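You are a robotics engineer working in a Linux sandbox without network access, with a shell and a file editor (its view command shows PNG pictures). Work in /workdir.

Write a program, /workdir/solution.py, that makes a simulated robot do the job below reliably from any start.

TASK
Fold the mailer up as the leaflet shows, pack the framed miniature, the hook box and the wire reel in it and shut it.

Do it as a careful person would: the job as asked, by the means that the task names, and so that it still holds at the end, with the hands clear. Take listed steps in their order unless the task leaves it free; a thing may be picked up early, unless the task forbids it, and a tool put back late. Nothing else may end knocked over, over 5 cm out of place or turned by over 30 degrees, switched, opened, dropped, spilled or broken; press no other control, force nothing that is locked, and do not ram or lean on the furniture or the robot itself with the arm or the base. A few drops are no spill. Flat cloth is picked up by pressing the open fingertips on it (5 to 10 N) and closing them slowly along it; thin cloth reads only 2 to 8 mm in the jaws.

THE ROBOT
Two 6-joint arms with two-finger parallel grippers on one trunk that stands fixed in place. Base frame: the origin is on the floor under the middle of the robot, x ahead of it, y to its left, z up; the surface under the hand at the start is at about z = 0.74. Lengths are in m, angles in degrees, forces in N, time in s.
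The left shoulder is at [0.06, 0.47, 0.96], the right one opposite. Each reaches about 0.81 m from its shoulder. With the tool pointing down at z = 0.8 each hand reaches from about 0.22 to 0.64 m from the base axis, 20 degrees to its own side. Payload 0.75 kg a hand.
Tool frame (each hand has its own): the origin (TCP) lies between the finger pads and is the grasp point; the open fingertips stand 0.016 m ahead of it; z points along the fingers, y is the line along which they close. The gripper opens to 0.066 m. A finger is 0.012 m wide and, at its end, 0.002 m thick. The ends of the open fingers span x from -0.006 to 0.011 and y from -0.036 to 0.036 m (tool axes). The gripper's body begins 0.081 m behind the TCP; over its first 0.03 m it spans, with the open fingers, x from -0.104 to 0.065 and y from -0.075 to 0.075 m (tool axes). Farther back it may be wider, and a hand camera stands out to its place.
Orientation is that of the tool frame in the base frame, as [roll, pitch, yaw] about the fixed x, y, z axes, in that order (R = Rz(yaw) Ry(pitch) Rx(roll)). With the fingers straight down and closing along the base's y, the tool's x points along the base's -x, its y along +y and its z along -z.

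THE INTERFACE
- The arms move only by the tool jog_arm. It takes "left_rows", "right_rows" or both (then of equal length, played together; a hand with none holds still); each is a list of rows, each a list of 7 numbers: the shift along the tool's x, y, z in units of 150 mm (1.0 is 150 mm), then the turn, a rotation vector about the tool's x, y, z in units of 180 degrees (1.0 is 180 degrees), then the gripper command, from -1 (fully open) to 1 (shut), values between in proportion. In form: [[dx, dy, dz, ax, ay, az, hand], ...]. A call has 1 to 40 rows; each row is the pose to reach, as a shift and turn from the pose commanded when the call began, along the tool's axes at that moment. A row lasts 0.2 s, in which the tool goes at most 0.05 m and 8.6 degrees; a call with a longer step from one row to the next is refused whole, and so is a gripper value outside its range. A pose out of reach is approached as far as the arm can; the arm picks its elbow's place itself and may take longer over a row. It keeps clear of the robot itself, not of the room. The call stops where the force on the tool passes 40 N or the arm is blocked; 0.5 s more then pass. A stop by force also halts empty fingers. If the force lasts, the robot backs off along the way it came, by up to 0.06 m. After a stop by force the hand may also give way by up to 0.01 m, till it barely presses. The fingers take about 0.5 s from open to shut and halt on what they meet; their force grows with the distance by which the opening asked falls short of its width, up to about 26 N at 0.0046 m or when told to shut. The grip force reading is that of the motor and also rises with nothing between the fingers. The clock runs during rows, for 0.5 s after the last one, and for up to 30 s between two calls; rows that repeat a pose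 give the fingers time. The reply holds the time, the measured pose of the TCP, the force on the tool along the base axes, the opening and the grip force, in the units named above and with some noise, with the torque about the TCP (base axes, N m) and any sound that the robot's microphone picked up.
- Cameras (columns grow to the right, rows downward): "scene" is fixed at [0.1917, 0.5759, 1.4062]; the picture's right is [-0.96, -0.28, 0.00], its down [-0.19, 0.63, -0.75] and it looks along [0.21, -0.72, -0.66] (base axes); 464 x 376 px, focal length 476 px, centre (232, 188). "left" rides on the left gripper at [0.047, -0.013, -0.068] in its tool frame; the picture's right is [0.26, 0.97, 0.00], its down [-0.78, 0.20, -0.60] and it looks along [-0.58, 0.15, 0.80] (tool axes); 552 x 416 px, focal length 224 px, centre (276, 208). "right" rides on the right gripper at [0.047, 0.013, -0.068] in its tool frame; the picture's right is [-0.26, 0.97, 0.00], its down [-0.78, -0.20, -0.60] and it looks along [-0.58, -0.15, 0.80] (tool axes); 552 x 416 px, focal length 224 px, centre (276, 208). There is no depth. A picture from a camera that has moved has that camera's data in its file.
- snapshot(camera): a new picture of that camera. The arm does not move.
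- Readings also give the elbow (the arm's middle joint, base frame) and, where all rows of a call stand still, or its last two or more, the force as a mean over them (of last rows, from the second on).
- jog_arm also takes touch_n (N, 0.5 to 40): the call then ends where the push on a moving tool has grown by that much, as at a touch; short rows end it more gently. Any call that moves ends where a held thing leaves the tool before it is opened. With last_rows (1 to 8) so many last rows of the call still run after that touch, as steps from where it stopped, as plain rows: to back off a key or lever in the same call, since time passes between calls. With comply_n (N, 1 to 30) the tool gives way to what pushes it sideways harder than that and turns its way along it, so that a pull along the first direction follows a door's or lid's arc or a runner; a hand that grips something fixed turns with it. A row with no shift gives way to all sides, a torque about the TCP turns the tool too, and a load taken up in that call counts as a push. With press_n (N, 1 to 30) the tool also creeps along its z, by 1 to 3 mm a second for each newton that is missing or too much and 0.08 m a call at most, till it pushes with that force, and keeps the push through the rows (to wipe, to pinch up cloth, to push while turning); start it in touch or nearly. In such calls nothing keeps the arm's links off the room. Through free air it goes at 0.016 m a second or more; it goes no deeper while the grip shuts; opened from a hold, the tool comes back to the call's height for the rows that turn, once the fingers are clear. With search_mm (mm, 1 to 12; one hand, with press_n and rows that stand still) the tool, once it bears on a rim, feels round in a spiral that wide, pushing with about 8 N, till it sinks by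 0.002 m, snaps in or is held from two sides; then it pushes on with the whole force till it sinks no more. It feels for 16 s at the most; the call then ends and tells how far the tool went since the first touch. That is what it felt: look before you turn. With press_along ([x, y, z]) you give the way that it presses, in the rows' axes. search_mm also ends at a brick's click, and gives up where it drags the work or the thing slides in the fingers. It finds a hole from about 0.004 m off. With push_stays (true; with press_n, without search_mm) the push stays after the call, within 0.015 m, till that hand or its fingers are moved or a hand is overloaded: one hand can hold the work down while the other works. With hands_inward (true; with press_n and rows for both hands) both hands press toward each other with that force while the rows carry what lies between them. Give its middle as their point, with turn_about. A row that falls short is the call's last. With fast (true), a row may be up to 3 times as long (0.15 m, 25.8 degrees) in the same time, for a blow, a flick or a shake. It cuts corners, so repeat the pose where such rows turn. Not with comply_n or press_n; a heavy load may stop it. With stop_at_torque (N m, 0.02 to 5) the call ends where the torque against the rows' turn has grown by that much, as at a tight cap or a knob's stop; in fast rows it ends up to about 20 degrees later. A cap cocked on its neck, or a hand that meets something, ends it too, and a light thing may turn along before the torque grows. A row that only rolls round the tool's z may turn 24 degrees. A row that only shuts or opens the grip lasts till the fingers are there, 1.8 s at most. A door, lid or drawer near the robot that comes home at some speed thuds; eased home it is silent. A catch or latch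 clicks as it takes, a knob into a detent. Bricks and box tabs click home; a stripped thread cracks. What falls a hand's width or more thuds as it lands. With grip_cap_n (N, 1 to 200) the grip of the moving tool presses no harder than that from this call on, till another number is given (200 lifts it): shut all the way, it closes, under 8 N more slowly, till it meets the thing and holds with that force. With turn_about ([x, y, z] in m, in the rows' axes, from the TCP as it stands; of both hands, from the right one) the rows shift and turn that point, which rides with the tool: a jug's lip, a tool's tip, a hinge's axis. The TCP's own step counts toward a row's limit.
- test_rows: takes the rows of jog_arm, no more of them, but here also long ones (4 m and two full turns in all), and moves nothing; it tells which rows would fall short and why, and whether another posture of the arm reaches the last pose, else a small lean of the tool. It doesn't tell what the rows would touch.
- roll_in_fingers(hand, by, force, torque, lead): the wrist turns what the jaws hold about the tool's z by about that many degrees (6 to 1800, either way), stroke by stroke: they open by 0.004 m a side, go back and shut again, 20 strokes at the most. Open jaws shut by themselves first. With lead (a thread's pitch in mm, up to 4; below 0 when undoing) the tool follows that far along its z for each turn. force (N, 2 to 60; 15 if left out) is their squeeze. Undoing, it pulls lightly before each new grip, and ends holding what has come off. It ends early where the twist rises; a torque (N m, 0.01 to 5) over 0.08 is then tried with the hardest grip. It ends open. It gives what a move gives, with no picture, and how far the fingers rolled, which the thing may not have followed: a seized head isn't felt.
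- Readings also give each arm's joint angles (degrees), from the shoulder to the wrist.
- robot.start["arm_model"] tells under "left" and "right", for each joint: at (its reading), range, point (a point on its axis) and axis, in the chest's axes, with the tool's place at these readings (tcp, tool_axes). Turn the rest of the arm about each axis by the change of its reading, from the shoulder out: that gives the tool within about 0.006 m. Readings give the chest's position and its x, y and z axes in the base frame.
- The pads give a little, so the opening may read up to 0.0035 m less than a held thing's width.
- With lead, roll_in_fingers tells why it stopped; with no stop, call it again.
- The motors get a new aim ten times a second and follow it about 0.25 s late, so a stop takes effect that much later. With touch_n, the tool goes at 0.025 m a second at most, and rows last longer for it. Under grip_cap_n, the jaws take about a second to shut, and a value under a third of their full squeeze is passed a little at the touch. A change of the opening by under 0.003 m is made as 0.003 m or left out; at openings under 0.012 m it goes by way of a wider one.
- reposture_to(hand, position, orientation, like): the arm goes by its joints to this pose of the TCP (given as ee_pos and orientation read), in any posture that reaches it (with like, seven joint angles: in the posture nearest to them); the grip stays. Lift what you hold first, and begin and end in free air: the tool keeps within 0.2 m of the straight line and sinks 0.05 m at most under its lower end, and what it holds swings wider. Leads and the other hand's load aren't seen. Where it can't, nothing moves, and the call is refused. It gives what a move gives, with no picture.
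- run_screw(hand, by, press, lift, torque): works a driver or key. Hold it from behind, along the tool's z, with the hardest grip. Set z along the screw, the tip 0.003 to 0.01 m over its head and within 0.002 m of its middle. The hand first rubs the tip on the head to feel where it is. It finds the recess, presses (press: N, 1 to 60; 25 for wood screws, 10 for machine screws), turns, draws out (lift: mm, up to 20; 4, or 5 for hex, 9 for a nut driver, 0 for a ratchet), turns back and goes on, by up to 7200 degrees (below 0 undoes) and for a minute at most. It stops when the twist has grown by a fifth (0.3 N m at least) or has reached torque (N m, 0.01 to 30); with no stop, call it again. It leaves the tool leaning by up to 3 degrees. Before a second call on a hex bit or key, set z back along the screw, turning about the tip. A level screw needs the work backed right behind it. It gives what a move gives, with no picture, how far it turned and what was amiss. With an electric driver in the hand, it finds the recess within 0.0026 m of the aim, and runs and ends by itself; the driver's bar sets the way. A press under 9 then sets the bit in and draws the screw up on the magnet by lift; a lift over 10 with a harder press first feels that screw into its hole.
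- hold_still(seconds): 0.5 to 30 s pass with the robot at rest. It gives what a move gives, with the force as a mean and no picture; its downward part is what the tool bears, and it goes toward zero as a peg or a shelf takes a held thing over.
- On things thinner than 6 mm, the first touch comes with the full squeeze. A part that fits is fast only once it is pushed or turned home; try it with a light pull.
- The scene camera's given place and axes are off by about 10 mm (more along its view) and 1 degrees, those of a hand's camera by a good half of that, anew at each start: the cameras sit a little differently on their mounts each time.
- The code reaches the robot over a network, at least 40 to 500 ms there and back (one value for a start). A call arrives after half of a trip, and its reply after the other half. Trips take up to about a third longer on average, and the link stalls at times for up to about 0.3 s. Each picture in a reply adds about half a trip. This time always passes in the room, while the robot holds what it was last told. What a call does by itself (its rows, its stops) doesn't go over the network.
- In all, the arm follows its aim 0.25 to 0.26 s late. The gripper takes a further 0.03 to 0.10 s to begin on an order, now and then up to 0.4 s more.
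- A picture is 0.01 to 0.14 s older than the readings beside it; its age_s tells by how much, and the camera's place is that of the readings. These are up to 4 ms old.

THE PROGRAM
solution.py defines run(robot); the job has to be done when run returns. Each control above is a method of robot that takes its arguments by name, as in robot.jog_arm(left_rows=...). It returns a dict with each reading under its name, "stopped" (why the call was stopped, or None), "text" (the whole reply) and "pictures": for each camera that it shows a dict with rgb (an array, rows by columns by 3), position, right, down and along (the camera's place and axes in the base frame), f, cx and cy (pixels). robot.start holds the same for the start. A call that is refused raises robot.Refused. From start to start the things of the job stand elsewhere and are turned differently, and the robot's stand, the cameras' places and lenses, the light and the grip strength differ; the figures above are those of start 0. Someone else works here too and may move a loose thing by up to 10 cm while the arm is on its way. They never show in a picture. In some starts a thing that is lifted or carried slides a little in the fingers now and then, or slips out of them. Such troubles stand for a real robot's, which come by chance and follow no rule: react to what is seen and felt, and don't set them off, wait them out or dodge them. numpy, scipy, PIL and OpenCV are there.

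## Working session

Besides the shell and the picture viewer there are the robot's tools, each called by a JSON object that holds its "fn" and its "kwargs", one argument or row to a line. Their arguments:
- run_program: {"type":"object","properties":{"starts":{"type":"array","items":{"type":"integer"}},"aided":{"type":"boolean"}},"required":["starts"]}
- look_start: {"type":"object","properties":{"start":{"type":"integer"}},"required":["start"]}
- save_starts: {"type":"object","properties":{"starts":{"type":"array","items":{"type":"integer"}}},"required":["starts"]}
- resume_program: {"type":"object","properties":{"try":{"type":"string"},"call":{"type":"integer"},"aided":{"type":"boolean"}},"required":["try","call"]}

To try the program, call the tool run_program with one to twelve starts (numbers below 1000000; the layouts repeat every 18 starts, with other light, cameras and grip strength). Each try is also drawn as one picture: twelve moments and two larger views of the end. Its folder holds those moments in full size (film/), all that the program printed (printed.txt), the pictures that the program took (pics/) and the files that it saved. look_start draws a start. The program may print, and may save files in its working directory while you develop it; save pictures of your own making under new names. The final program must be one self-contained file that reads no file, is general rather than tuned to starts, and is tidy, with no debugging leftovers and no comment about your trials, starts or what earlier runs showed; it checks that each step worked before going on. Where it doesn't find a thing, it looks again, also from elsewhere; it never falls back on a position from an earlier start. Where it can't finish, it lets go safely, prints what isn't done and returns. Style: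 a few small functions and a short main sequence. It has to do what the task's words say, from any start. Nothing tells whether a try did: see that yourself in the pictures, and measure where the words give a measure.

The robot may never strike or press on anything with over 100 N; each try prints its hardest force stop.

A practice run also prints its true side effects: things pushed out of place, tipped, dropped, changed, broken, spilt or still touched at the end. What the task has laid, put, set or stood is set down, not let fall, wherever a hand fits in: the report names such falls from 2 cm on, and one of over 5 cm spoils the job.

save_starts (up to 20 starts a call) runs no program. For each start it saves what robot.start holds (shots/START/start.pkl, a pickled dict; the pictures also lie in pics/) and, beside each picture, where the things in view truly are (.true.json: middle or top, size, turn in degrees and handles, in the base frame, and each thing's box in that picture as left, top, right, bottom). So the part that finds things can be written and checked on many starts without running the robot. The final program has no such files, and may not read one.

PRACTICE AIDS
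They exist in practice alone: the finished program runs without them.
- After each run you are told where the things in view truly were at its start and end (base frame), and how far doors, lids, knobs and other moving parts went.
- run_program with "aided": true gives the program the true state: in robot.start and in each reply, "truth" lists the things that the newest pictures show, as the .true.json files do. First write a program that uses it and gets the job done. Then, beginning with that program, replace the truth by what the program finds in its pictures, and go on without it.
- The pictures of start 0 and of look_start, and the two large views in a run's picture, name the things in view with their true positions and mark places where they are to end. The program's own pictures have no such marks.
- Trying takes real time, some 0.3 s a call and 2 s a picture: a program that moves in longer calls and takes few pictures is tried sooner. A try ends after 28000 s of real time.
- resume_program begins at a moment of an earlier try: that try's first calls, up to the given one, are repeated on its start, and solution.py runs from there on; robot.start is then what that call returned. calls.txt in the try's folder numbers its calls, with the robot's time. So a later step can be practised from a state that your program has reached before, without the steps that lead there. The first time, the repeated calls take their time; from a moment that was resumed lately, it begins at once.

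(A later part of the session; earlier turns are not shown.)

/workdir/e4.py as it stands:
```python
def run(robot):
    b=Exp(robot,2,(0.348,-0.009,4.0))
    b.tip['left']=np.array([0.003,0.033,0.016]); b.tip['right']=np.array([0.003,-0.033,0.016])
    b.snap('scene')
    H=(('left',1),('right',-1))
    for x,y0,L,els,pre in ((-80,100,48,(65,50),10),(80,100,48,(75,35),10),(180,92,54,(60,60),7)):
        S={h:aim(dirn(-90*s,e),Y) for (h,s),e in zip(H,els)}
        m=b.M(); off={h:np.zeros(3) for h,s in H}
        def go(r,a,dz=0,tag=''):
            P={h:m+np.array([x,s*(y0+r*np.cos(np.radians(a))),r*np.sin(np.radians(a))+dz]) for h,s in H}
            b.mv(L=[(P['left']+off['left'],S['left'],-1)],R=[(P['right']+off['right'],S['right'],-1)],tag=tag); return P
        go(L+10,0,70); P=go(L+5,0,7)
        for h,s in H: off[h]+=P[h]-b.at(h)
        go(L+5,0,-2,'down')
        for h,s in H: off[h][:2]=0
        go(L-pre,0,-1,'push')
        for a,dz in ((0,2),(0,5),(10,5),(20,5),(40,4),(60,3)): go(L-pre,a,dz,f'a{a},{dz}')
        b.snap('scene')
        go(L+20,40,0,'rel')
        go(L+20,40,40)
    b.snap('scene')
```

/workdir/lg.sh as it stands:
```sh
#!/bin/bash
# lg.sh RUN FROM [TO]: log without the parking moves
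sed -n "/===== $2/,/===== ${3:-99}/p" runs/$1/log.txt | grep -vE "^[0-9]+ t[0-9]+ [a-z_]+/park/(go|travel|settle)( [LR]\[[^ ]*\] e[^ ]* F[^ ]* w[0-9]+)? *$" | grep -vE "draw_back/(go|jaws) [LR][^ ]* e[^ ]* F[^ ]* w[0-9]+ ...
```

```bash
cd /workdir; cat src/p4.py; cat src/dev.py
```

```text
# ---------------------------------------------------------------- packing

HAND_CORNERS = np.array([[65, 0, -82], [0, 76, -85], [0, -76, -85], *[[-104, y, z] for y in (-22, 22) for z in (-112, -152)]])


def carry_path(arm, name, turn):
    """Poses from the grasp on a thing, turned so from its place in the box, round the lid to that place."""
    thing, start, s = THINGS[name], arm.in_frame(placed(arm.job.things[name])[1])[0], arm.side
    (x, y), beside = thing.place, min(320, 235 + abs(turn))
    stops = np.array([(*start[:2], 8, turn), (*start[:2], 44, turn), (start[0], s * max(abs(start[1]), beside), 44, turn),
                      (20, s * beside, 44, 0), (x - 16, s * 235, 44, 0), (x - 16, s * 200, 92, 0), (x - 16, y, 92, 0),
                      (x - 6, y, 80, 0), (x - 4, y, 26, 0), (x, y, CARD + 8, 0)])
    steps = [*stops[:2], *np.linspace(*stops[2:4], 2 + int(abs(turn) / 10)), *stops[4:]]
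    return [(step[:3], rot(Z, step[3]) @ arm.hand(0, thing.lean, 180)) for step in steps]


def lane(arm):
    """A place beside the box where the hand has room to turn."""
    return vec(10, 345 * arm.side, 130)


def ease(arm, path, room):
    """The least margin of the joints, and of the hand from the leaflet, the mailer and the robot's stand."""
    (axes, origin), (p, R) = placed(arm.job.spot), path[0]
    path = [(q, R) for q in np.linspace(lane(arm), p + 80 * Z, 5)] + path
    joints = np.array([arm.joints(p, R) for p, R in path])
    if abs(np.diff(joints, axis=0)).max() > 2:
        return -99
    corners = np.vstack([p + HAND_CORNERS @ R.T for p, R in path[:-5]])
    in_base = corners @ axes.T + origin
    margins = [room_at(room, in_base), np.max(in_base[:, ::2] - (170, 845), 1),
               np.max(abs(corners) - (56, 105, 66), 1), np.max(abs(corners - 58 * X) - (8, 148, 230), 1)]
    return min(np.min(margins) / 3, *map(joint_room, joints))


def plan_carry(arm, name):
    """The easiest path, or None where the thing lies out of reach."""
    job, round_thing = arm.job, len(THINGS[name].outline) > 4
    room = room_map(without_things(job.table))
    turns = (job.things[name][2] - job.spot[2]) % 180 + np.arange(-360, 181, 20 if round_thing else 180)
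    paths = {turn: carry_path(arm, name, turn) for turn in turns}
    margins = {turn: ease(arm, path, room) for turn, path in paths.items()}
    turn = max(turns, key=lambda turn: min(margins[turn], 10) - abs(turn) / 100)
    return paths[turn] if margins[turn] > 2 else None


def search_thing(job, name):
    """Look over both sides of the table, beginning where the thing was last seen, and then into the box."""
    first = job.left if job.things.pop(name, Y)[1] > 0 else job.right
    for arm in first, job.other(first):
        arm.park()
        spots = (spot_thing(view, name) for view in chain([snap(arm)], overview(arm)))
        spot = next((spot for spot in spots if spot is not None), None)
        arm.park()
        if spot is not None:
            job.things[name] = spot
            return
    seen = any(seen_in_box(view, name) for view in peek_in_box(first))
    first.park()
    if not seen:
        raise Trouble(f'the {name} is not in sight')
    job.packed.add(name)


def peek_in_box(arm):
    for y in (60, -20):
        arm.travel(vec(-25, y * arm.side, 140), arm.hand(0, 20), OPEN)
        yield snap(arm)


def hover(arm, name, p, R):
    """Go to a pose above the thing and look at it once more; tells whether it still lies as it did."""
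    job = arm.job
    arm.travel(lane(arm), R, OPEN)
    arm.go((p, R))
    spot = spot_thing(snap(arm), name)
    if spot is None:
        search_thing(job, name)
        return False
    moved, job.things[name] = np.linalg.norm((spot - job.things[name])[:2]), spot
    return moved < 15


def drag_thing(arm, name):
    """Press on the thing and draw it toward the place beside the box."""
    def top():
        return arm.in_frame(placed(arm.job.things[name])[1])[0] + THINGS[name].height * Z

    p = top()
    away = p - arm.in_frame(vec(60, 470 * arm.side, 0))[0]
    turn = rot(Z, np.degrees(np.arctan2(away[1], away[0])))
    R = next((turn @ arm.hand(0, k) for k in range(10, 45, 5) if arm.joints(p, turn @ arm.hand(0, k))[1] < np.radians(60)),
             turn @ arm.hand(0, 45))
    if hover(arm, name, p - 85 * R[:, 2], R):
        p = top()
        arm.go((p + 12 * Z, R, 16))
        arm.go((p,), (p, R, None, -5 * Z), step=5)
        way = (vec(60, 330 * arm.side, 0) - p) * (1, 1, 0)
        to = p + min(75, np.linalg.norm(way)) * unit(way)
        arm.go((to, R, None, -5 * Z), (to,), (to + 70 * Z, R, OPEN), step=10)
        arm.job.things[name][:2] += (placed(arm.job.spot)[0] @ (to - p))[:2]


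def holds(arm, name):
    return abs(arm.width + 1 - THINGS[name].width) < 5


def carry(arm, name, path):
    """Take the thing along the path into the box; if that fails with it in the hand, put it back."""
    arm.go((path[0][0] + 22 * Z, path[0][1]))
    arm.go(path[0], step=6)
    if arm.lag()[2] > 4:
        raise Trouble(f'the fingers came down on the {name}')
    arm.jaws(THINGS[name].width + 3)
    arm.jaws(0)
    done = 1
    try:
        for end, step in ((2, 10), (len(path) - 5, 20), (len(path) - 3, 20), (len(path) - 1, 10), (len(path), 5)):
            if not holds(arm, name):
                raise Trouble(f'the {name} is not in the fingers')
            arm.go(*path[done:end], step=step)
            done = end
        if not holds(arm, name) or arm.lag()[2] > 9:
            raise Trouble(f'the {name} did not go down into the box')
    except Trouble:
        if holds(arm, name):
            arm.go(*path[:done][::-1], step=15)
            arm.jaws(OPEN)
        raise
    arm.jaws(min(OPEN, THINGS[name].width + 6))
    arm.go(*path[-2:-5:-1], step=12)
    arm.go(path[-5])


def withdraw(arm):
    p, R = arm.pose(arm.goal)
    arm.go((vec(p[0], p[1], max(p[2], 100)), R), (lane(arm),))
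    arm.park()


def pack(job, name):
    for _ in range(8):
        if name not in job.things and name not in job.packed:
            search_thing(job, name)
        if name in job.packed:
            return
        arm = job.left if job.left.in_frame(placed(job.things[name])[1])[0][1] > 0 else job.right
        look(arm)
        try:
            path = plan_carry(arm, name)
            if path is None:
                drag_thing(arm, name)
            elif hover(arm, name, path[0][0] + 80 * Z, path[0][1]):
                carry(arm, name, plan_carry(arm, name) or path)
                job.packed.add(name)
            withdraw(arm)
        except Trouble as trouble:
            print(trouble)
            arm.draw_back(70, OPEN)
            withdraw(arm)
            search_thing(job, name)
    raise Trouble(f'the {name} cannot be picked up')


# ---------------------------------------------------------------- the steps

def survey(job):
    """Calibrate both arms on the flat blank, and find the things and the free table."""
    start_views = [View(arm, job.robot.start['pictures'][arm.name]) for arm in job.arms]
    views, tips, fits = list(overview(job.right)), {}, []
    job.spot = search_mailer(start_views + views, vec(*WORK_SPOT), {})
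    for arm in job.arms:
        own = []
        for p, R in calibration_poses(arm):
            arm.travel(p, R, OPEN)
            own.append(snap(arm))
        tips[arm] = find_fingertips(own)
        values, support = calibrate(own, {arm: tips[arm]}, align(arm, own[::2], job.spot), (20, 12, 8, 5, 3))
        if support < 90 * len(own):
            raise Trouble('the flat blank is not seen well enough')
        job.spot = values[:3]
        fits.append(values)
        views += own + (list(overview(arm)) if arm is job.left else [])
    job.spot = calibrate(views, tips, np.r_[(fits[0][:3] + fits[1][:3]) / 2, fits[0][3:], fits[1][3:]], (8, 5, 3, 3))[0][:3]
    job.table = map_table(views, job.spot)
    for name in THINGS:
        spots = [spot for spot in (spot_thing(view, name) for view in views) if spot is not None]
        if spots:
            job.things[name] = min(spots, key=lambda spot: np.linalg.norm((spots - spot)[:, :2], axis=1).sum())
    for arm in job.arms[::-1]:
        arm.park()


def panel(arm, name):
    return name if name in PANELS else f'{arm.name} {name}'


def expect(arm, angles):
    """Tell the next look which bends may have come about; paired panels are those on this arm's side."""
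    arm.job.expected |= {panel(arm, name): angle for name, angle in angles.items()}


def bend(arm, action, least, expected):
    """Do the action, and again if need be, till the first of the expected panels is seen bent by at least that angle."""
    job, name = arm.job, panel(arm, next(iter(expected)))
    for tries in range(4):
        if tries or job.angles[name] < least:
            look(arm)
        if job.angles[name] >= least:
            return
        if tries < 3:
            expect(arm, expected)
            try:
                action(arm)
            except Trouble as trouble:
                print(trouble)
                let_go(arm)
    raise Trouble(f'the {name} panel is not bent far enough')


@contextmanager
def held(arm, hold, *where):
    """This hand holds the mailer while the other one works."""
    look(arm)
    hold(arm, *where)
    yield arm.job.other(arm)
    let_go(arm)


def bring_within_reach(job):
    if any(arm.lean_to_reach(vec(80, 105 * arm.side, 0), 15) > 22 for arm in job.arms):
        arm = min(job.arms, key=lambda arm: arm.joints(CARD * Z, arm.hand())[1])
        look(arm)
        drag_blank(arm)
        job.other(arm).park()


def fold_back_ears(job):
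    for holder in job.right, job.left:
        with held(holder, hold_base) as arm:
            bend(arm, fold_back_ear, 75, {'back ear': 92})


def start_walls(job):
    """With the lid off the table, there is room to slide the mailer to where both arms reach all of it."""
    left, right = job.arms
    if job.angles['back'] < 24:
        with held(left, hold_base, 0, 45):
            bend(right, lambda arm: bend_back_wall(arm, 72), 24, {'back': 34})
    if job.angles['front'] < 16:
        take_back_ear(right)
        slide_to(right, better_spot(job, job.angles))
        let_go(right)
        look(left)
        bend(right, start_front_wall, 16, {'front': 30})
    with held(left, hold_base, -22, 45, 22):
        bend(right, lambda arm: bend_back_wall(arm, 93), 42, {'back': 50})


def raise_front_wall(job):
    with held(job.left, hold_base, 28, 28, 8, 18) as arm:
        bend(arm, fold_front_wall, 76, {'front': 86, 'left front ear': -3, 'right front ear': -3})
        bend(arm, start_side_flap, 11, {'inner wall': 22, 'wall top': 3})
    with held(job.right, hold_base, 0, 25) as arm:
        bend(arm, start_side_flap, 11, {'inner wall': 22, 'wall top': 3})


def fold_front_ears(job):
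    for holder in job.arms:
        with held(holder, hold_front_wall) as arm:
            bend(arm, fold_front_ear, 75, {'front ear': 92})
            if arm is job.left:
                steer_front_wall(holder, 94)
                job.angles['front'] = 86


def roll_side_wall(arm):
    job = arm.job
    bend(arm, raise_side_wall, 30, {'outer wall': 44, 'wall top': 6, 'inner wall': 38})
    expect(arm, {'outer wall': 51, 'wall top': 45, 'inner wall': 40})
    crease_wall_top(arm)
    job.heard = ''
    bend(arm, roll_wall, 78, {'outer wall': 90, 'wall top': 80, 'inner wall': 99})
    for force in (14, 19, 24):
        if 'click' not in job.heard:
            press_wall_top(arm, force)
            job.wait(3)
            arm.park()


def roll_side_walls(job):
    for holder, hold in (job.right, raise_back_wall), (job.left, hold_side_wall):
        if job.angles[job.other(holder).name + ' outer wall'] < 78:
            expect(holder, {'back': 46} if hold is raise_back_wall else {})
            with held(holder, hold) as arm:
                roll_side_wall(arm)


def centre_box(job):
    spot = better_spot(job, job.angles, 165)
    if apart(spot, job.spot) > 45:
        arm = job.left if job.spot[1] + spot[1] > 0 else job.right
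        look(arm)
        hold_side_wall(arm, 1)
        slide_to(arm, spot)
        let_go(arm)


def pack_things(job):
    for name in THINGS:
        pack(job, name)
    job.things, job.table = {}, without_things(job.table)


def fold_lid_flaps(job):
    centre_box(job)
    for holder in job.arms:
        with held(holder, hold_side_wall) as arm:
            bend(arm, crease_tuck, 40, {'tuck': 58, 'lid': 2})
            bend(arm, crease_wing, 28, {'wing': 44, 'lid': 2})
            bend(arm, fold_wing, 84, {'wing': 100, 'lid': -3})
    centre_box(job)


def close_lid(job):
    with held(job.left, press_wall_top) as arm:
        bend(arm, tip_lid, 25, {'lid': 35})
        bend(arm, shut_lid, 82, {'lid': 90, 'tuck': 90})


STEPS = {'look the table over': survey,
         'bring the blank within reach': bring_within_reach,
         'fold the back ears': fold_back_ears,
         'start the front and back walls': start_walls,
         'raise the front wall': raise_front_wall,
         'fold the front ears': fold_front_ears,
         'roll the side walls over': roll_side_walls,
         'slide the box within reach': centre_box,
         'pack the things': pack_things,
         'fold the lid wings and the tuck flap': fold_lid_flaps,
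         'shut the lid': close_lid}


def hands_off(job):
    for arm in job.arms:
        for move in let_go, Arm.park:
            try:
                move(arm)
                break
            except Trouble as trouble:
                print(trouble)


def attempt(job, step):
    """Try a step up to three times; tells whether it worked."""
    for _ in range(3):
        try:
            step(job)
            return True
        except Exception as trouble:
            print(trouble)
            hands_off(job)
    return False


def run(robot):
    job, to_do = Job(robot), list(STEPS)
    while to_do and attempt(job, STEPS[to_do[0]]):
        to_do.pop(0)
    print('Not done: ' + ', '.join(to_do) if to_do else 'The mailer is folded, packed and shut.')


# ================================================================ development harness
import pickle, sys, time, traceback, base64
np.set_printoptions(precision=1, suppress=True, linewidth=200)
def short(n):
    if not n.startswith('mailer '): return None
    n = n[7:].replace('lid wing', 'wing')
    return {'front wall': 'front', 'back wall': 'back', 'tuck flap': 'tuck'}.get(n, n)
def tiny(n): return n if ' ' not in n else n[0].upper() + {'outer wall': 'o', 'wall top': 't', 'inner wall': 'i', 'front ear': 'fe', 'back ear': 'be', 'wing': 'w'}[n.split(' ', 1)[1]]
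def ints(v): return ','.join(str(int(round(x))) for x in v)
class Spy:
    def __init__(s, robot):
        s.r, s.start, s.Refused = robot, robot.start, robot.Refused
        s.n, s.job, s.angles, s.told, s.spots, s.toldspots, s.shots, s.clock = 0, None, {}, {}, {}, {}, [], robot.start['clock']
        open('log.txt', 'w'); s.log = open('log.txt', 'a', buffering=1); s.note(robot.start)
    def note(s, r):
        s.clock = r.get('clock', s.clock)
        for t in r.get('truth', []):
            if 'now' in t: s.angles[short(t['name'])] = t['now']
            elif not short(t['name']): s.spots[t['name']] = vec(t['centre'][0] * 1000, t['centre'][1] * 1000, t['yaw'] + 90 * (t['name'] == 'mailer'), t['centre'][2] * 1000 - TABLE, t.get('tilt', 0))
    def changes(s):
        o = []
        for n, a in s.angles.items():
            if abs(a - s.told.get(n, 0)) > 1.5: o.append(f'{tiny(n)}={a:.0f}'); s.told[n] = a
        for n, p in s.spots.items():
            if abs(p - s.toldspots.get(n, 0 * p)).max() > 1.5:
                s.toldspots[n] = p
                if s.job: axes, origin = placed(s.job.spot); p = np.r_[(axes.T @ (vec(p[0], p[1], 0) - origin))[:2], p[2] - s.job.spot[2], p[3:]]
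                o.append(f'{n[0].upper()}[{ints(p)}]')
        return ' '.join(o)
    def __getattr__(s, name):
        def call(**kw):
            f, who = sys._getframe(1), []
            while f:
                if f.f_code.co_name not in ('call', 'play', 'run', '<genexpr>', '<listcomp>', '<lambda>', 'stage') and f.f_globals is globals(): who.append(f.f_code.co_name)
                f = f.f_back
            who = '/'.join(who[:3][::-1])
            try: r = getattr(s.r, name)(**kw)
            except s.Refused as e:
                s.n += 1; s.log.write(f'{s.n} {who} REFUSED {e}\n'); raise
            s.n += 1; s.note(r); o = ''
            if name == 'snapshot':
                c = kw['camera']
                s.shots.append(dict(n=s.n, cam=c, who=who, pic={k: v for k, v in r['pictures'][c].items() if k != 'rgb'}, angles=dict(s.angles), spots=dict(s.spots), seen=[t['name'] for t in r.get('truth', [])],
                                    belief=(s.job.spot.copy(), dict(s.job.angles), dict(s.job.things)), expected=dict(s.job.expected)))
                pickle.dump(s.shots, open('shots.pkl', 'wb'))
            elif s.job:
                for a in s.job.arms:
                    if a.name + '_rows' in kw or (name == 'hold_still' and kw['seconds'] > 0.6 and a.gap < 60):
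                        a.read(r); o += f' {a.name[0].upper()}[{ints(a.pose()[0])}] e[{ints(a.lag())}] F[{ints(placed(s.job.spot)[0].T @ a.force)}] w{a.width:.0f}'
                        if joint_room(a.q) < 2: o += f' Q[{ints(np.degrees(a.q))}]'
                o += ''.join(' !' + l[:150] for l in r['text'].split('\n') if l.strip() and not l.startswith(('stops so far', 'clock', 'left_', 'right_', 'chest', 'left joints', 'right joints')))
            c = s.changes()
            if not (name == 'hold_still' and not o and not c): s.log.write(f'{s.n} t{s.clock:.0f} {who}{o} {c}\n')
            return r
        return call
def say(job, *a):
    t = ' '.join(map(str, a)); job.robot.log.write('# ' + t + '\n')


# ---- truth-checked looks, stage saves
USE_TRUTH, RESUME, LAST = False, None, 99
def believed(job, spot):
    """a true spot in the frame that the calibration settled on"""
    (A, a), (B, b) = placed(job.frames[0]), placed(job.frames[1])
    return vec(*(B @ A.T @ (placed(spot)[1] - a) + b)[:2], spot[2] + job.frames[1][2] - job.frames[0][2])
real_look = look
def look(arm):
    job, spy = arm.job, arm.job.robot
    expected, before = dict(job.expected), dict(job.angles)
    spy.context = dict(expected=expected)
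    if type(spy.r).__name__ == 'Fake':
        job.angles |= job.expected; job.expected = {}; return
    try: real_look(arm)
    except Trouble:
        if not USE_TRUTH: raise
        say(job, 'LOOK FAILED'); job.expected = {}
    if 'mailer' not in spy.spots: return
    true, seen = believed(job, spy.spots['mailer']), [short(n) for n in spy.shots[-1]['seen']]
    e = job.spot - true; bad = {n: (job.angles[n], spy.angles[n]) for n in seen if n in spy.angles and abs(job.angles[n] - spy.angles[n]) > 5}
    wrong = np.linalg.norm(e[:2]) > 3 or abs(e[2]) > 1.5
    say(job, 'look err', e, *[f'{tiny(n)} {a:.0f}/{b:.0f}' for n, (a, b) in bad.items()], 'WRONG' * int(wrong))
    if USE_TRUTH:
        if wrong: job.spot = true
        for n in seen:
            if n in spy.angles and (n in expected or job.angles[n] or abs(spy.angles[n]) > 3): job.angles[n] = spy.angles[n]
        for n in expected:
            if n not in seen: job.angles[n] = expected[n]
def save(job, k):
    spy = job.robot; job.robot = None
    pickle.dump((spy.n, k, pickle.dumps(job.__dict__ | dict(arms=None, left=job.left.__dict__ | dict(job=None), right=job.right.__dict__ | dict(job=None))), spy.angles, spy.spots), open(f'stage{k}.pkl', 'wb')); job.robot = spy
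def run(robot):
    spy = Spy(robot); first = 0
    pickle.dump(robot.start, open('start.pkl', 'wb'))
    if RESUME:
        n, first, state, spy.angles, spy.spots = pickle.loads(RESUME); state = pickle.loads(state); spy.n = n; spy.note(robot.start)
        job = Job.__new__(Job); job.__dict__.update(state); job.robot = spy
        for h in 'left', 'right':
            arm = Arm.__new__(Arm); arm.__dict__.update(state[h]); arm.job = job; setattr(job, h, arm)
        job.arms = job.left, job.right
    else: job = Job(spy)
    spy.job = job
    for k, (name, step) in list(enumerate(STEPS.items()))[first:LAST + 1]:
        if k: save(job, k)
        say(job, '=====', k, name); t = time.process_time()
        for i in range(TRIES):
            try: step(job); break
            except Trouble as e:
                print(k, 'TROUBLE', e); hands_off(job)
        else: break
        if k == 0 and 'mailer' in spy.spots: job.frames = spy.spots['mailer'].copy(), job.spot.copy()
        say(job, 'state', *[f'{tiny(n)}={a:.0f}' for n, a in spy.angles.items() if abs(a) > 1], 'spot', job.spot, f'cpu {time.process_time() - t:.0f}')
    save(job, 99)
TRIES = 3
_print = print
def print(*a):
    _print(*a); open('log.txt', 'a').write('# PRINT ' + ' '.join(map(str, a)) + '\n')
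```

```bash
cd /workdir; export OMP_NUM_THREADS=1; cat v/e4.py; cat off.py; python3 v/e4.py look 064_start8:264
```

```text
exec(open('/workdir/off.py').read())
ims=[]
for a in sys.argv[2:]:
    r,n=a.split(':'); job,S=load(r if '_' in r else '058_start'+r); s=[s for s in S if s['n']==int(n)][0]; v=getview(s); job.spot=s['belief'][0]
    if sys.argv[1]=='look':
        spot,ang,sup=fit_mailer([v],s['belief'][0],s['belief'][1],s['expected']); sl=mailer_slabs(spot,ang); ims.append(label(overlay(v,sl,v.find_edges(sl,3),1),a)); print(a,s['expected'],sup)
        continue
    name=[n for n in THINGS if n[0]==sys.argv[1]][0]; sp=spot_thing(v,name); im=overlay(v,thing_slabs(name,sp) if sp is not None else [])
    c=v.colours; m=np.zeros_like(im); m[c['table']]=(0,120,0); m[c['card']]=(0,90,160); m[c[name]]=(255,255,255)
    ims+=[label(im,a),m]
sheet(ims,4 if sys.argv[1]!='look' else 3,sc=.62 if sys.argv[1]!='look' else .85)
"""offline helpers"""
import glob,json,pickle,sys,time
for f in ('p1','p2','p3','p4'): exec(compile(open(f'/workdir/src/{f}.py').read(),f,'exec'))
np.set_printoptions(precision=1,suppress=True,linewidth=170)
class Still:
    Refused=KeyError
    def __init__(s,start): s.start=start
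    def reposture_to(s,**k): raise KeyError
def shot(n):
    st=pickle.load(open(f'/workdir/shots/{n}/start.pkl','rb')); T={}
    for f in glob.glob(f'/workdir/shots/{n}/pics/*.true.json'):
        for t in json.load(open(f))['things']: T[t['name']]=t
    return Job(Still(st)),T
def tspot(t,add=0): return vec(t['centre'][0]*1000,t['centre'][1]*1000,t['yaw']+add)
def overlay(view,slabs,pairs=None,sc=1):
    im=cv2.resize(view.rgb.clip(0,255).astype('u1')[...,::-1],None,fx=sc,fy=sc,interpolation=cv2.INTER_CUBIC)
    for p,_,h in slabs:
        for u in view.project(p[view.depth(p)>15]): cv2.circle(im,tuple(np.int32((u+.5)*sc).tolist()),0 if sc<2 else 1,(255,0,0),-1)
    if pairs is not None:
        for u in pairs[2]: cv2.circle(im,tuple(np.int32((u+.5)*sc).tolist()),1,(0,0,255),-1)
    return im
def sheet(ims,cols,fn='v/a.png',sc=1):
    ims=[cv2.resize(i,None,fx=sc,fy=sc,interpolation=cv2.INTER_AREA) for i in ims]; ims+=[ims[0]*0]*(-len(ims)%cols)
    cv2.imwrite(fn,np.vstack([np.hstack(ims[i:i+cols]) for i in range(0,len(ims),cols)]))
def label(im,t): cv2.putText(im,str(t),(4,22),0,0.7,(255,0,255),2); return im
def loadrun(d):
    d=glob.glob(f'/workdir/runs/{d}')[0]; job=Job(Still(pickle.load(open(d+'/start.pkl','rb')))); S=pickle.load(open(d+'/shots.pkl','rb'))
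    F=sorted((f for f in glob.glob(d+'/pics/*.png') if '/000_' not in f),key=lambda f:int(f.split('/')[-1].split('_')[0]))
    for s,f in zip(S,F):
        assert s['cam'] in f; s['file']=f; s['arm']=job.left if s['cam']=='left' else job.right
    return job,S
def getview(s): return View(s['arm'],dict(s['pic'],rgb=cv2.imread(s['file'])[...,::-1]))
def offcal(job,S):
    """the survey, again, from a run's pictures"""
    S=[s for s in S if 'survey' in s['who'] or 'overview' in s['who']]; C=[s for s in S if 'overview' not in s['who']]
    job.spot=search_mailer([View(arm, job.robot.start['pictures'][arm.name]) for arm in job.arms],vec(*WORK_SPOT),{})
    O=[s for s in S if 'overview' in s['who']]
    views=[getview(s) for s in O if s['arm'] is job.right][:4]+[getview(s) for s in O if s['arm'] is job.left][:4]; tips={}; fits=[]
    for arm in job.arms:
        own=[getview(s) for s in C if s['arm'] is arm][:14]; tips[arm]=find_fingertips(own)
        x,sup=calibrate(own,{arm:tips[arm]},align(arm,own[::2],job.spot),(20,12,8,5,3)); job.spot=x[:3]; fits.append(x); views+=own
    x=calibrate(views,tips,np.r_[(fits[0][:3]+fits[1][:3])/2,fits[0][3:],fits[1][3:]],(8,5,3,3))[0]; job.spot=x[:3]
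    job.table=map_table(views,job.spot); job.frames=S[0]['spots']['mailer'].copy(),job.spot.copy()
    for name in THINGS:
        spots=[spot for spot in (spot_thing(view,name) for view in views) if spot is not None]
        if spots: job.things[name]=min(spots,key=lambda spot:np.linalg.norm((spots-spot)[:,:2],axis=1).sum())
    return x,views
def believed(job, spot):
    (A, a), (B, b) = placed(job.frames[0]), placed(job.frames[1])
    return vec(*(B @ A.T @ (placed(spot)[1] - a) + b)[:2], spot[2] + job.frames[1][2] - job.frames[0][2])
def tiny(n): return n if ' ' not in n else n[0].upper() + {'outer wall': 'o', 'wall top': 't', 'inner wall': 'i', 'front ear': 'fe', 'back ear': 'be', 'wing': 'w'}[n.split(' ', 1)[1]]
def load(run,fresh=False):
    job,S=loadrun(run); f=f'/workdir/v/cal_{run}.pkl'
    import os
    if fresh or not os.path.exists(f):
        x,_=offcal(job,S); pickle.dump((x,job.table,job.things,job.frames),open(f,'wb'))
    x,job.table,job.things,job.frames=pickle.load(open(f,'rb')); job.spot=x[:3]
    for arm,own in zip(job.arms,x[3:].reshape(2,-1)): arm.calibrate(own)
    return job,S
064_start8:264 {'front': 86, 'left front ear': -3, 'right front ear': -3} 199
```

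```bash
cd /workdir; W=240 ./lg.sh 064_start36 7 9 | cut -c1-240 | head -150
```

```text
# ===== 7 slide the box within reach
# state Lfe=90 Lo=90 Lt=82 Li=97 Ri=98 front=89 Lbe=90 Rt=81 Rbe=90 Ro=90 back=89 Rfe=90 spot [368.7 -17.3  -1.8] cpu 0
# ===== 8 pack the things
528 more_views/snap 
# look err [ 0.5 -0.3 -0.1] 
530 hover/go L[123,233,85] e[-2,0,-3] F[-7,3,0] w66 
532 hover/snap 
533 carry/go L[121,233,50] e[-2,-1,20] F[0,1,-1] w66 Q[-30,32,96,-5,33,-175] !left hand out of reach, approached as far as the arm can: row 19 (row 19: joint 6 at its end (1 is at the shoulder); short by 0.005 m and 2.0 degrees) 
534 go/settle 
# PRINT the left arm does not reach
535 draw_back/go L[121,232,50] e[0,0,0] F[-1,0,0] w66 Q[-30,32,96,-5,33,-175] 
536 draw_back/jaws L[121,232,50] e[0,0,0] F[0,-1,0] w66 Q[-30,32,96,-5,33,-175] 
537 draw_back/go L[104,245,115] e[-1,1,-1] F[6,-2,-2] w66 Q[-30,22,99,-4,41,-175] 
538 withdraw/go L[10,346,130] e[0,1,0] F[4,-2,-1] w66 
544 search_thing/snap 
549 more_views/snap 
# look err [ 0.5 -0.4 -0.2] 
551 hover/go L[127,233,87] e[0,1,-1] F[-7,3,0] w66 
553 hover/snap 
554 carry/go L[123,235,49] e[0,1,19] F[1,1,0] w66 Q[-30,32,96,-5,33,-175] !left hand out of reach, approached as far as the arm can: row 20 (row 20: joint 6 at its end (1 is at the shoulder); short by 0.007 m and 6.0 degrees) 
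555 go/settle 
# PRINT the left arm does not reach
556 draw_back/go L[121,235,49] e[-1,0,0] F[-2,1,0] w66 Q[-30,32,96,-5,33,-175] 
557 draw_back/jaws L[121,235,49] e[-1,0,0] F[-2,1,0] w66 Q[-30,32,96,-5,33,-175] 
558 draw_back/go L[105,248,113] e[-1,2,-3] F[4,-2,-2] w66 Q[-29,22,99,-5,41,-175] 
559 withdraw/go L[9,346,130] e[-1,1,0] F[4,-2,-1] w66 
566 search_thing/snap 
570 more_views/snap 
# look err [ 0.5 -0.3 -0.2] Lbe 69/90 
572 hover/go L[127,232,87] e[0,0,-1] F[-7,4,0] w66 
574 hover/snap 
575 carry/go L[122,234,49] e[0,1,19] F[2,0,0] w66 Q[-30,32,96,-5,33,-175] !left hand out of reach, approached as far as the arm can: row 19 (row 19: joint 6 at its end (1 is at the shoulder); short by 0.003 m and 2.0 degrees) 
576 go/settle 
# PRINT the left arm does not reach
577 draw_back/go L[121,234,49] e[-1,0,0] F[1,0,-1] w66 Q[-30,32,96,-5,33,-175] 
578 draw_back/jaws L[121,234,49] e[-1,0,0] F[-1,1,0] w66 Q[-30,32,96,-5,33,-175] 
579 draw_back/go L[105,246,115] e[-1,0,-1] F[5,-3,-2] w66 Q[-30,22,99,-4,40,-175] 
580 withdraw/go L[9,345,131] e[-1,0,1] F[4,-2,-1] w66 
587 search_thing/snap 
591 more_views/snap 
# look err [ 0.2 -0.2 -0.1] Lbe 69/90 
593 hover/go L[127,232,87] e[0,0,-1] F[-8,4,0] w66 
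595 hover/snap 
596 carry/go L[123,233,49] e[-1,-1,19] F[2,-1,0] w66 Q[-30,32,96,-5,33,-175] !left hand out of reach, approached as far as the arm can: row 19 (row 19: joint 6 at its end (1 is at the shoulder); short by 0.004 m and 2.0 degrees) 
597 go/settle 
# PRINT the left arm does not reach
598 draw_back/go L[122,233,49] e[0,0,0] F[-1,1,-1] w66 Q[-30,32,96,-5,33,-175] 
599 draw_back/jaws L[122,233,49] e[0,0,0] F[-1,1,1] w66 Q[-30,32,96,-5,33,-175] 
600 draw_back/go L[105,245,114] e[-1,1,-2] F[4,-3,-2] w66 Q[-30,22,99,-4,40,-175] 
601 withdraw/go L[10,344,130] e[0,-1,0] F[4,-2,-1] w66 
608 search_thing/snap 
612 more_views/snap 
# look err [ 0.4 -0.3 -0.1] Lbe 69/90 
614 hover/go L[126,232,88] e[-1,0,0] F[-7,3,0] w66 
616 hover/snap 
617 carry/go L[123,234,50] e[0,1,20] F[2,-1,0] w66 Q[-30,32,96,-4,33,-175] !left hand out of reach, approached as far as the arm can: row 19 (row 19: joint 6 at its end (1 is at the shoulder); short by 0.004 m and 2.0 degrees) 
618 go/settle 
# PRINT the left arm does not reach
619 draw_back/go L[124,234,50] e[1,0,0] F[2,0,0] w66 Q[-30,32,96,-4,33,-175] 
620 draw_back/jaws L[124,234,50] e[1,0,0] F[1,0,-1] w66 Q[-30,32,96,-4,33,-175] 
621 draw_back/go L[105,247,115] e[-1,1,-1] F[5,-3,-1] w66 Q[-29,22,99,-4,40,-175] 
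622 withdraw/go L[10,344,130] e[0,-1,0] F[4,-2,-1] w66 
629 search_thing/snap 
633 more_views/snap 
# look err [ 0.2 -0.4 -0.1] Lbe 69/90 
635 hover/go L[126,233,89] e[-1,1,1] F[-8,3,0] w66 
637 hover/snap 
638 carry/go L[122,234,29] e[-1,0,-1] F[5,-4,-2] w66 M[-21,6,16,1,0]
639 carry/go L[120,237,4] e[-3,4,-4] F[-3,2,2] w66 
640 carry/jaws L[120,236,4] e[-2,3,-4] F[-2,1,1] w61 F[124,234,37,8,0]
641 carry/jaws L[121,235,4] e[-1,2,-4] F[0,-1,1] w57 F[126,233,37,8,0]
642 carry/go L[123,234,43] e[0,1,-1] F[0,-1,-3] w57 F[127,231,37,47,1]
643 carry/go L[-16,238,42] e[-3,3,-2] F[1,-1,-3] w57 F[-11,237,1,45,0]
644 carry/go L[-13,35,90] e[0,1,-2] F[-3,6,0] w57 lid=0 M[-19,-143,14,1,0] F[-9,34,1,94,0]
645 carry/go L[-2,36,23] e[-1,2,-3] F[-1,1,1] w57 M[-17,-141,12,1,0] F[3,36,1,26,0]
646 carry/go L[3,35,10] e[0,1,-1] F[-3,5,0] w57 F[7,34,1,14,0]
647 carry/jaws L[4,35,10] e[1,1,-1] F[-2,3,1] w64 F[7,34,1,8,0]
648 carry/go L[-15,36,90] e[-2,2,-2] F[2,-4,-2] w64 
649 carry/go L[-13,201,91] e[0,1,-1] F[2,-4,-3] w64 front=89 back=90
650 withdraw/go L[10,346,130] e[0,1,0] F[3,-3,-1] w64 
654 more_views/snap 
# look err [ 1.7 -1.3 -0.4] 
656 hover/go R[169,-184,100] e[0,-1,-1] F[-4,-1,0] w66 
658 hover/snap 
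659 drag_thing/go R[184,-180,27] e[0,1,-2] F[-5,-1,3] w16 
660 drag_thing/go R[184,-179,18] e[0,1,1] F[-1,-1,12] w16 
661 drag_thing/go R[136,-239,86] e[0,-1,-1] F[-1,0,-2] w66 H[141,-238,-156,8,0]
662 withdraw/go R[11,-344,129] e[1,1,0] F[5,1,-1] w66 
666 more_views/snap 
# look err [ 1.4 -0.3 -0.2] 
668 hover/go R[121,-240,100] e[0,0,-1] F[-4,-1,0] w66 
670 hover/snap 
671 drag_thing/go R[138,-239,28] e[0,0,-1] F[-5,-2,1] w16 
672 drag_thing/go R[140,-238,18] e[1,1,1] F[1,0,12] w16 
673 drag_thing/go R[89,-298,87] e[0,-2,0] F[0,0,-3] w66 H[96,-301,-154,8,0]
674 withdraw/go R[11,-345,129] e[1,0,-1] F[4,-1,-1] w66 
678 more_views/snap 
# look err [ 1.5 -0.5 -0.3] 
680 hover/go R[76,-295,99] e[2,-1,-1] F[-4,0,0] w66 
682 hover/snap 
683 drag_thing/go R[93,-300,27] e[0,-1,-2] F[-3,0,2] w16 
684 drag_thing/go R[94,-300,18] e[1,-1,1] F[2,1,9] w16 
685 drag_thing/go R[60,-331,85] e[0,-1,-2] F[1,0,-3] w66 H[67,-335,-153,8,0]
686 withdraw/go R[11,-345,130] e[1,0,0] F[4,-2,-1] w66 
690 more_views/snap 
# look err [ 1.6 -0.7 -0.3] 
692 hover/go R[46,-327,100] e[0,0,-1] F[-4,0,1] w66 
694 hover/snap 
695 drag_thing/go R[63,-334,28] e[0,0,-1] F[-4,1,2] w16 
696 drag_thing/go R[64,-335,18] e[0,-1,1] F[0,0,12] w16 
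697 drag_thing/go R[61,-328,87] e[1,2,0] F[1,0,-3] w66 H[66,-336,-152,8,0]
698 withdraw/go R[11,-345,130] e[1,0,0] F[5,0,-1] w66 
702 more_views/snap 
# look err [ 2.  -0.2 -0.3] 
704 hover/go R[46,-329,99] e[1,-1,-1] F[-5,0,1] w66 
706 hover/snap 
707 drag_thing/go R[64,-336,27] e[1,-1,-2] F[-4,1,1] w16 
708 drag_thing/go R[63,-336,18] e[0,-1,1] F[0,0,11] w16 
709 drag_thing/go R[62,-330,87] e[2,0,0] F[0,-1,-3] w66 H[67,-333,-152,8,0]
710 withdraw/go R[11,-344,130] e[1,1,0] F[5,0,-1] w66 
714 more_views/snap 
# look err [ 1.4 -0.4 -0.3] 
716 hover/go R[48,-328,100] e[2,-1,-1] F[-5,2,1] w66 
718 hover/snap 
719 drag_thing/go R[65,-333,27] e[1,-1,-2] F[-3,1,2] w16 
720 drag_thing/go R[65,-333,18] e[1,-1,1] F[0,0,12] w16 
721 drag_thing/go R[61,-329,86] e[1,1,-1] F[1,0,-3] w66 
722 withdraw/go R[12,-345,130] e[2,0,0] F[5,0,-2] w66 
726 more_views/snap 
# look err [ 1.8 -0.3 -0.3] 
728 hover/go R[46,-328,99] e[1,-1,-2] F[-5,0,1] w66 
730 hover/snap 
731 drag_thing/go R[63,-332,28] e[0,0,-1] F[-5,1,2] w16 
732 drag_thing/go R[63,-333,18] e[0,-1,1] F[1,1,11] w16 
733 drag_thing/go R[61,-330,87] e[1,0,0] F[0,-1,-2] w66 
734 withdraw/go R[12,-344,130] e[2,1,0] F[5,0,-1] w66 
738 more_views/snap 
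# look err [ 1.5 -0.1 -0.3] 
740 hover/go R[47,-328,100] e[1,-1,-1] F[-4,-1,0] w66 
742 hover/snap 
743 drag_thing/go R[62,-333,27] e[0,0,-2] F[-4,2,2] w16 
744 drag_thing/go R[63,-333,18] e[1,0,1] F[0,0,11] w16 
745 drag_thing/go R[61,-330,86] e[1,0,-1] F[1,-1,-3] w66 
746 withdraw/go R[10,-345,130] e[0,0,0] F[4,0,-2] w66 
# PRINT 8 TROUBLE the hook box cannot be picked up
760 more_views/snap 
# look err [ 1.9 -0.3 -0.3] Lbe 69/90 
762 hover/go R[46,-328,101] e[1,-1,0] F[-4,1,1] w66 
764 hover/snap 
765 drag_thing/go R[64,-333,28] e[1,0,-1] F[-4,0,2] w16 
```

View /workdir/v/a.png

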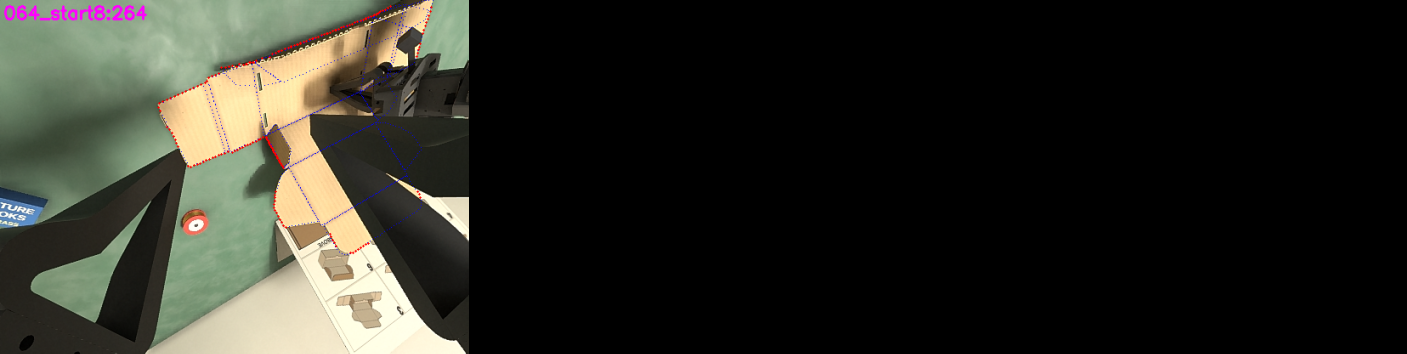

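```bash
cd /workdir; ls runs/064_start36/ runs/064_start36/film | head -40; W=200 ./lg.sh 064_start36 8 8 | sed -n 150,400p | grep -v "^[0-9]* \(drag_thing\|withdraw\|hover\)" | cut -c1-200 | head -30; grep -n "M\[" runs/064_start36/log.txt | cut -c1-200
```

```text
runs/064_start36/:
calls.txt
film
film.png
log.txt
pics
printed.txt
shots.pkl
solution.py
stage1.pkl
stage2.pkl
stage3.pkl
stage4.pkl
stage5.pkl
stage6.pkl
stage7.pkl
stage8.pkl
stage99.pkl
start.pkl

runs/064_start36/film:
00_0s.png
01_53s.png
02_116s.png
03_184s.png
04_287s.png
05_447s.png
06_683s.png
07_848s.png
08_1047s.png
09_1294s.png
10_1677s.png
11_1990s.png
772 more_views/snap 
# look err [ 1.7 -0.5 -0.3] Lbe 69/90 
784 more_views/snap 
# look err [ 1.5 -0.4 -0.3] Lbe 69/90 
796 more_views/snap 
# look err [ 1.5 -0.5 -0.4] Lbe 69/90 
808 more_views/snap 
# look err [ 1.6 -0.6 -0.3] Lbe 69/90 
820 more_views/snap 
# look err [ 1.6 -0.4 -0.3] Lbe 69/90 
832 more_views/snap 
# look err [ 1.5 -0.3 -0.4] Lbe 69/90 
844 more_views/snap 
# look err [ 1.4 -0.4 -0.3] Lbe 69/90 
# PRINT 8 TROUBLE the hook box cannot be picked up
866 more_views/snap 
# look err [ 1.5 -0.6 -0.4] Lbe 69/90 
878 more_views/snap 
# look err [ 1.6 -0.6 -0.3] Lbe 69/90 
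890 more_views/snap 
# look err [ 1.6 -0.5 -0.3] Lbe 69/90 
902 more_views/snap 
# look err [ 1.6 -0.2 -0.3] Lbe 69/90 
914 more_views/snap 
# look err [ 1.8 -0.4 -0.3] Lbe 69/90 
926 more_views/snap 
# look err [ 2.  -0.2 -0.3] Lbe 69/90 
938 more_views/snap 
# look err [ 1.8 -0.2 -0.3] Lbe 68/90 
950 more_views/snap 
1:1 t1 __init__/settle M[347,-91,-1,1,0] F[506,205,32,8,0] H[554,-313,-148,8,0] W[465,-297,95,8,0]
96:127 t229 fold_back_ear/lift_flap/go L[83,115,8] e[3,-1,3] F[3,7,-2] w66 Lbe=4 M[4,-3,0,1,0]
113:144 t276 fold_back_ear/lift_flap/go L[83,114,13] e[3,-1,7] F[-1,2,0] w66 !stopped in row 4 (right hand): the force on the tool passed its limit at 40 N (the readings are from after the stop); the 
159:187 t354 fold_back_ear/lift_flap/go L[81,114,6] e[1,-1,1] F[3,6,-2] w66 Lbe=7 M[4,-2,0,1,0]
186:214 t420 fold_back_ear/lift_flap/go R[81,-114,5] e[1,1,0] F[-1,-8,-2] w66 M[2,2,1,1,0]
213:239 t485 bend_back_wall/steer_back_wall/go R[45,-101,37] e[-1,-1,-2] F[2,2,0] w2 back=69 M[0,0,-1,1,0]
229:255 t524 start_walls/slide_to/go R[90,-11,34] e[0,-2,-2] F[-6,-8,1] w2 M[13,79,8,2,0]
246:272 t563 start_front_wall/steer_back_wall/go R[-23,-102,124] e[2,-2,-4] F[3,5,-5] w2 front=63 back=26 M[-27,-1,1,50,63]
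248:274 t573 start_front_wall/steer_back_wall/go R[31,-102,91] e[-1,-2,-2] F[-4,-5,0] w2 front=33 back=31 M[-6,-2,1,31,33]
253:279 t588 start_front_wall/steer_back_wall/go R[67,-101,33] e[-1,-1,-3] F[-7,-5,0] w2 back=33 M[4,-2,1,3,1]
255:281 t591 let_go/draw_back/jaws R[68,-100,34] e[0,0,-2] F[-7,-6,0] w34 M[13,-2,1,31,32]
268:295 t622 hold_base/press/go L[-22,44,15] e[0,-1,0] F[0,4,3] w0 M[-1,0,1,2,0]
280:308 t652 bend_back_wall/steer_back_wall/go R[29,-102,27] e[-1,-2,-3] F[2,2,-1] w2 back=92 M[0,-1,-1,1,0]
298:324 t688 hold_base/press/go L[26,27,3] e[-2,-1,0] F[4,-4,19] w0 M[4,-3,0,1,0]
357:381 t827 hold_front_wall/pinch/jaws L[-57,52,40] e[0,0,-2] F[-2,3,1] w10 M[3,-1,0,2,0]
359:383 t830 hold_front_wall/steer_front_wall/go L[-61,53,39] e[-2,0,-2] F[2,-2,14] w2 front=83 M[2,1,0,2,0]
371:395 t860 let_go/draw_back/go L[-59,49,43] e[0,-2,1] F[-1,0,-1] w2 M[3,-4,1,4,2]
372:396 t861 let_go/draw_back/jaws L[-58,48,44] e[1,-4,2] F[1,-1,-2] w34 M[3,-5,1,2,0]
387:411 t894 fold_front_ear/over_bend/go L[-32,75,34] e[2,2,-2] F[-2,6,2] w0 Lfe=151 M[4,-2,-1,2,0]
405:427 t931 take_back_ear/pinch/go R[59,-101,35] e[1,0,-3] F[2,0,2] w37 M[3,-1,0,5,4]
408:430 t937 raise_back_wall/steer_back_wall/go R[28,-100,25] e[0,0,-2] F[1,1,2] w2 back=88 M[-1,1,-1,2,0]
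437:459 t1020 bend/roll_wall/go L[-5,98,42] e[-3,0,-6] F[3,-8,-6] w16 Li=95 Ro=5 M[2,2,1,10,5]
439:461 t1025 bend/roll_wall/go L[-7,106,34] e[-5,4,-14] F[-4,6,8] w13 !heard: click, click Lo=90 Lt=80 Li=100 Ro=3 M[-1,3,0,6,2]
441:463 t1030 bend/roll_wall/go L[-2,103,33] e[0,2,0] F[-5,10,7] w14 M[2,0,-1,5,2]
443:465 t1032 roll_wall/draw_back/jaws L[-3,101,31] e[-1,-1,-2] F[-2,4,1] w50 Ro=1 M[2,0,-1,2,0]
449:471 t1043 let_go/draw_back/go R[35,-100,26] e[-1,1,-1] F[0,0,-2] w2 M[4,1,0,2,0]
475:497 t1112 roll_side_wall/crease_wall_top/wait L[-17,101,39] e[1,1,-2] F[1,-1,14] w8 R[-1,-97,66] e[1,2,0] F[3,-6,18] w0 M[2,0,0,1,0]
486:508 t1140 bend/roll_wall/go R[-2,-92,23] e[0,3,-1] F[4,7,-5] w24 M[3,0,0,3,1]
488:510 t1144 bend/roll_wall/go R[-4,-97,42] e[-2,1,-6] F[1,8,-8] w15 Lt=82 Li=98 Ri=98 Rt=74 M[2,-3,-1,11,6]
490:512 t1149 bend/roll_wall/go R[-6,-104,36] e[-4,-2,-12] F[-2,-6,8] w12 !heard: click, click Ri=100 Rt=81 Ro=90 M[0,-4,-1,8,4]
492:514 t1154 bend/roll_wall/go R[-1,-101,37] e[1,0,1] F[-2,-7,4] w12 M[2,-2,0,9,4]
494:516 t1156 roll_wall/draw_back/jaws R[0,-99,39] e[2,3,3] F[-1,-3,1] w50 Ri=98 M[3,-1,0,4,1]
500:522 t1168 let_go/draw_back/go L[-16,98,41] e[1,-1,0] F[-1,1,-2] w8 M[2,-4,0,5,0]
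501:523 t1169 let_go/draw_back/jaws L[-15,97,41] e[2,-2,0] F[0,-2,-2] w34 M[2,-4,0,1,0]
614:638 t1387 pack/carry/go L[122,234,29] e[-1,0,-1] F[5,-4,-2] w66 M[-21,6,16,1,0]
620:644 t1401 pack/carry/go L[-13,35,90] e[0,1,-2] F[-3,6,0] w57 lid=0 M[-19,-143,14,1,0] F[-9,34,1,94,0]
621:645 t1404 pack/carry/go L[-2,36,23] e[-1,2,-3] F[-1,1,1] w57 M[-17,-141,12,1,0] F[3,36,1,26,0]
```

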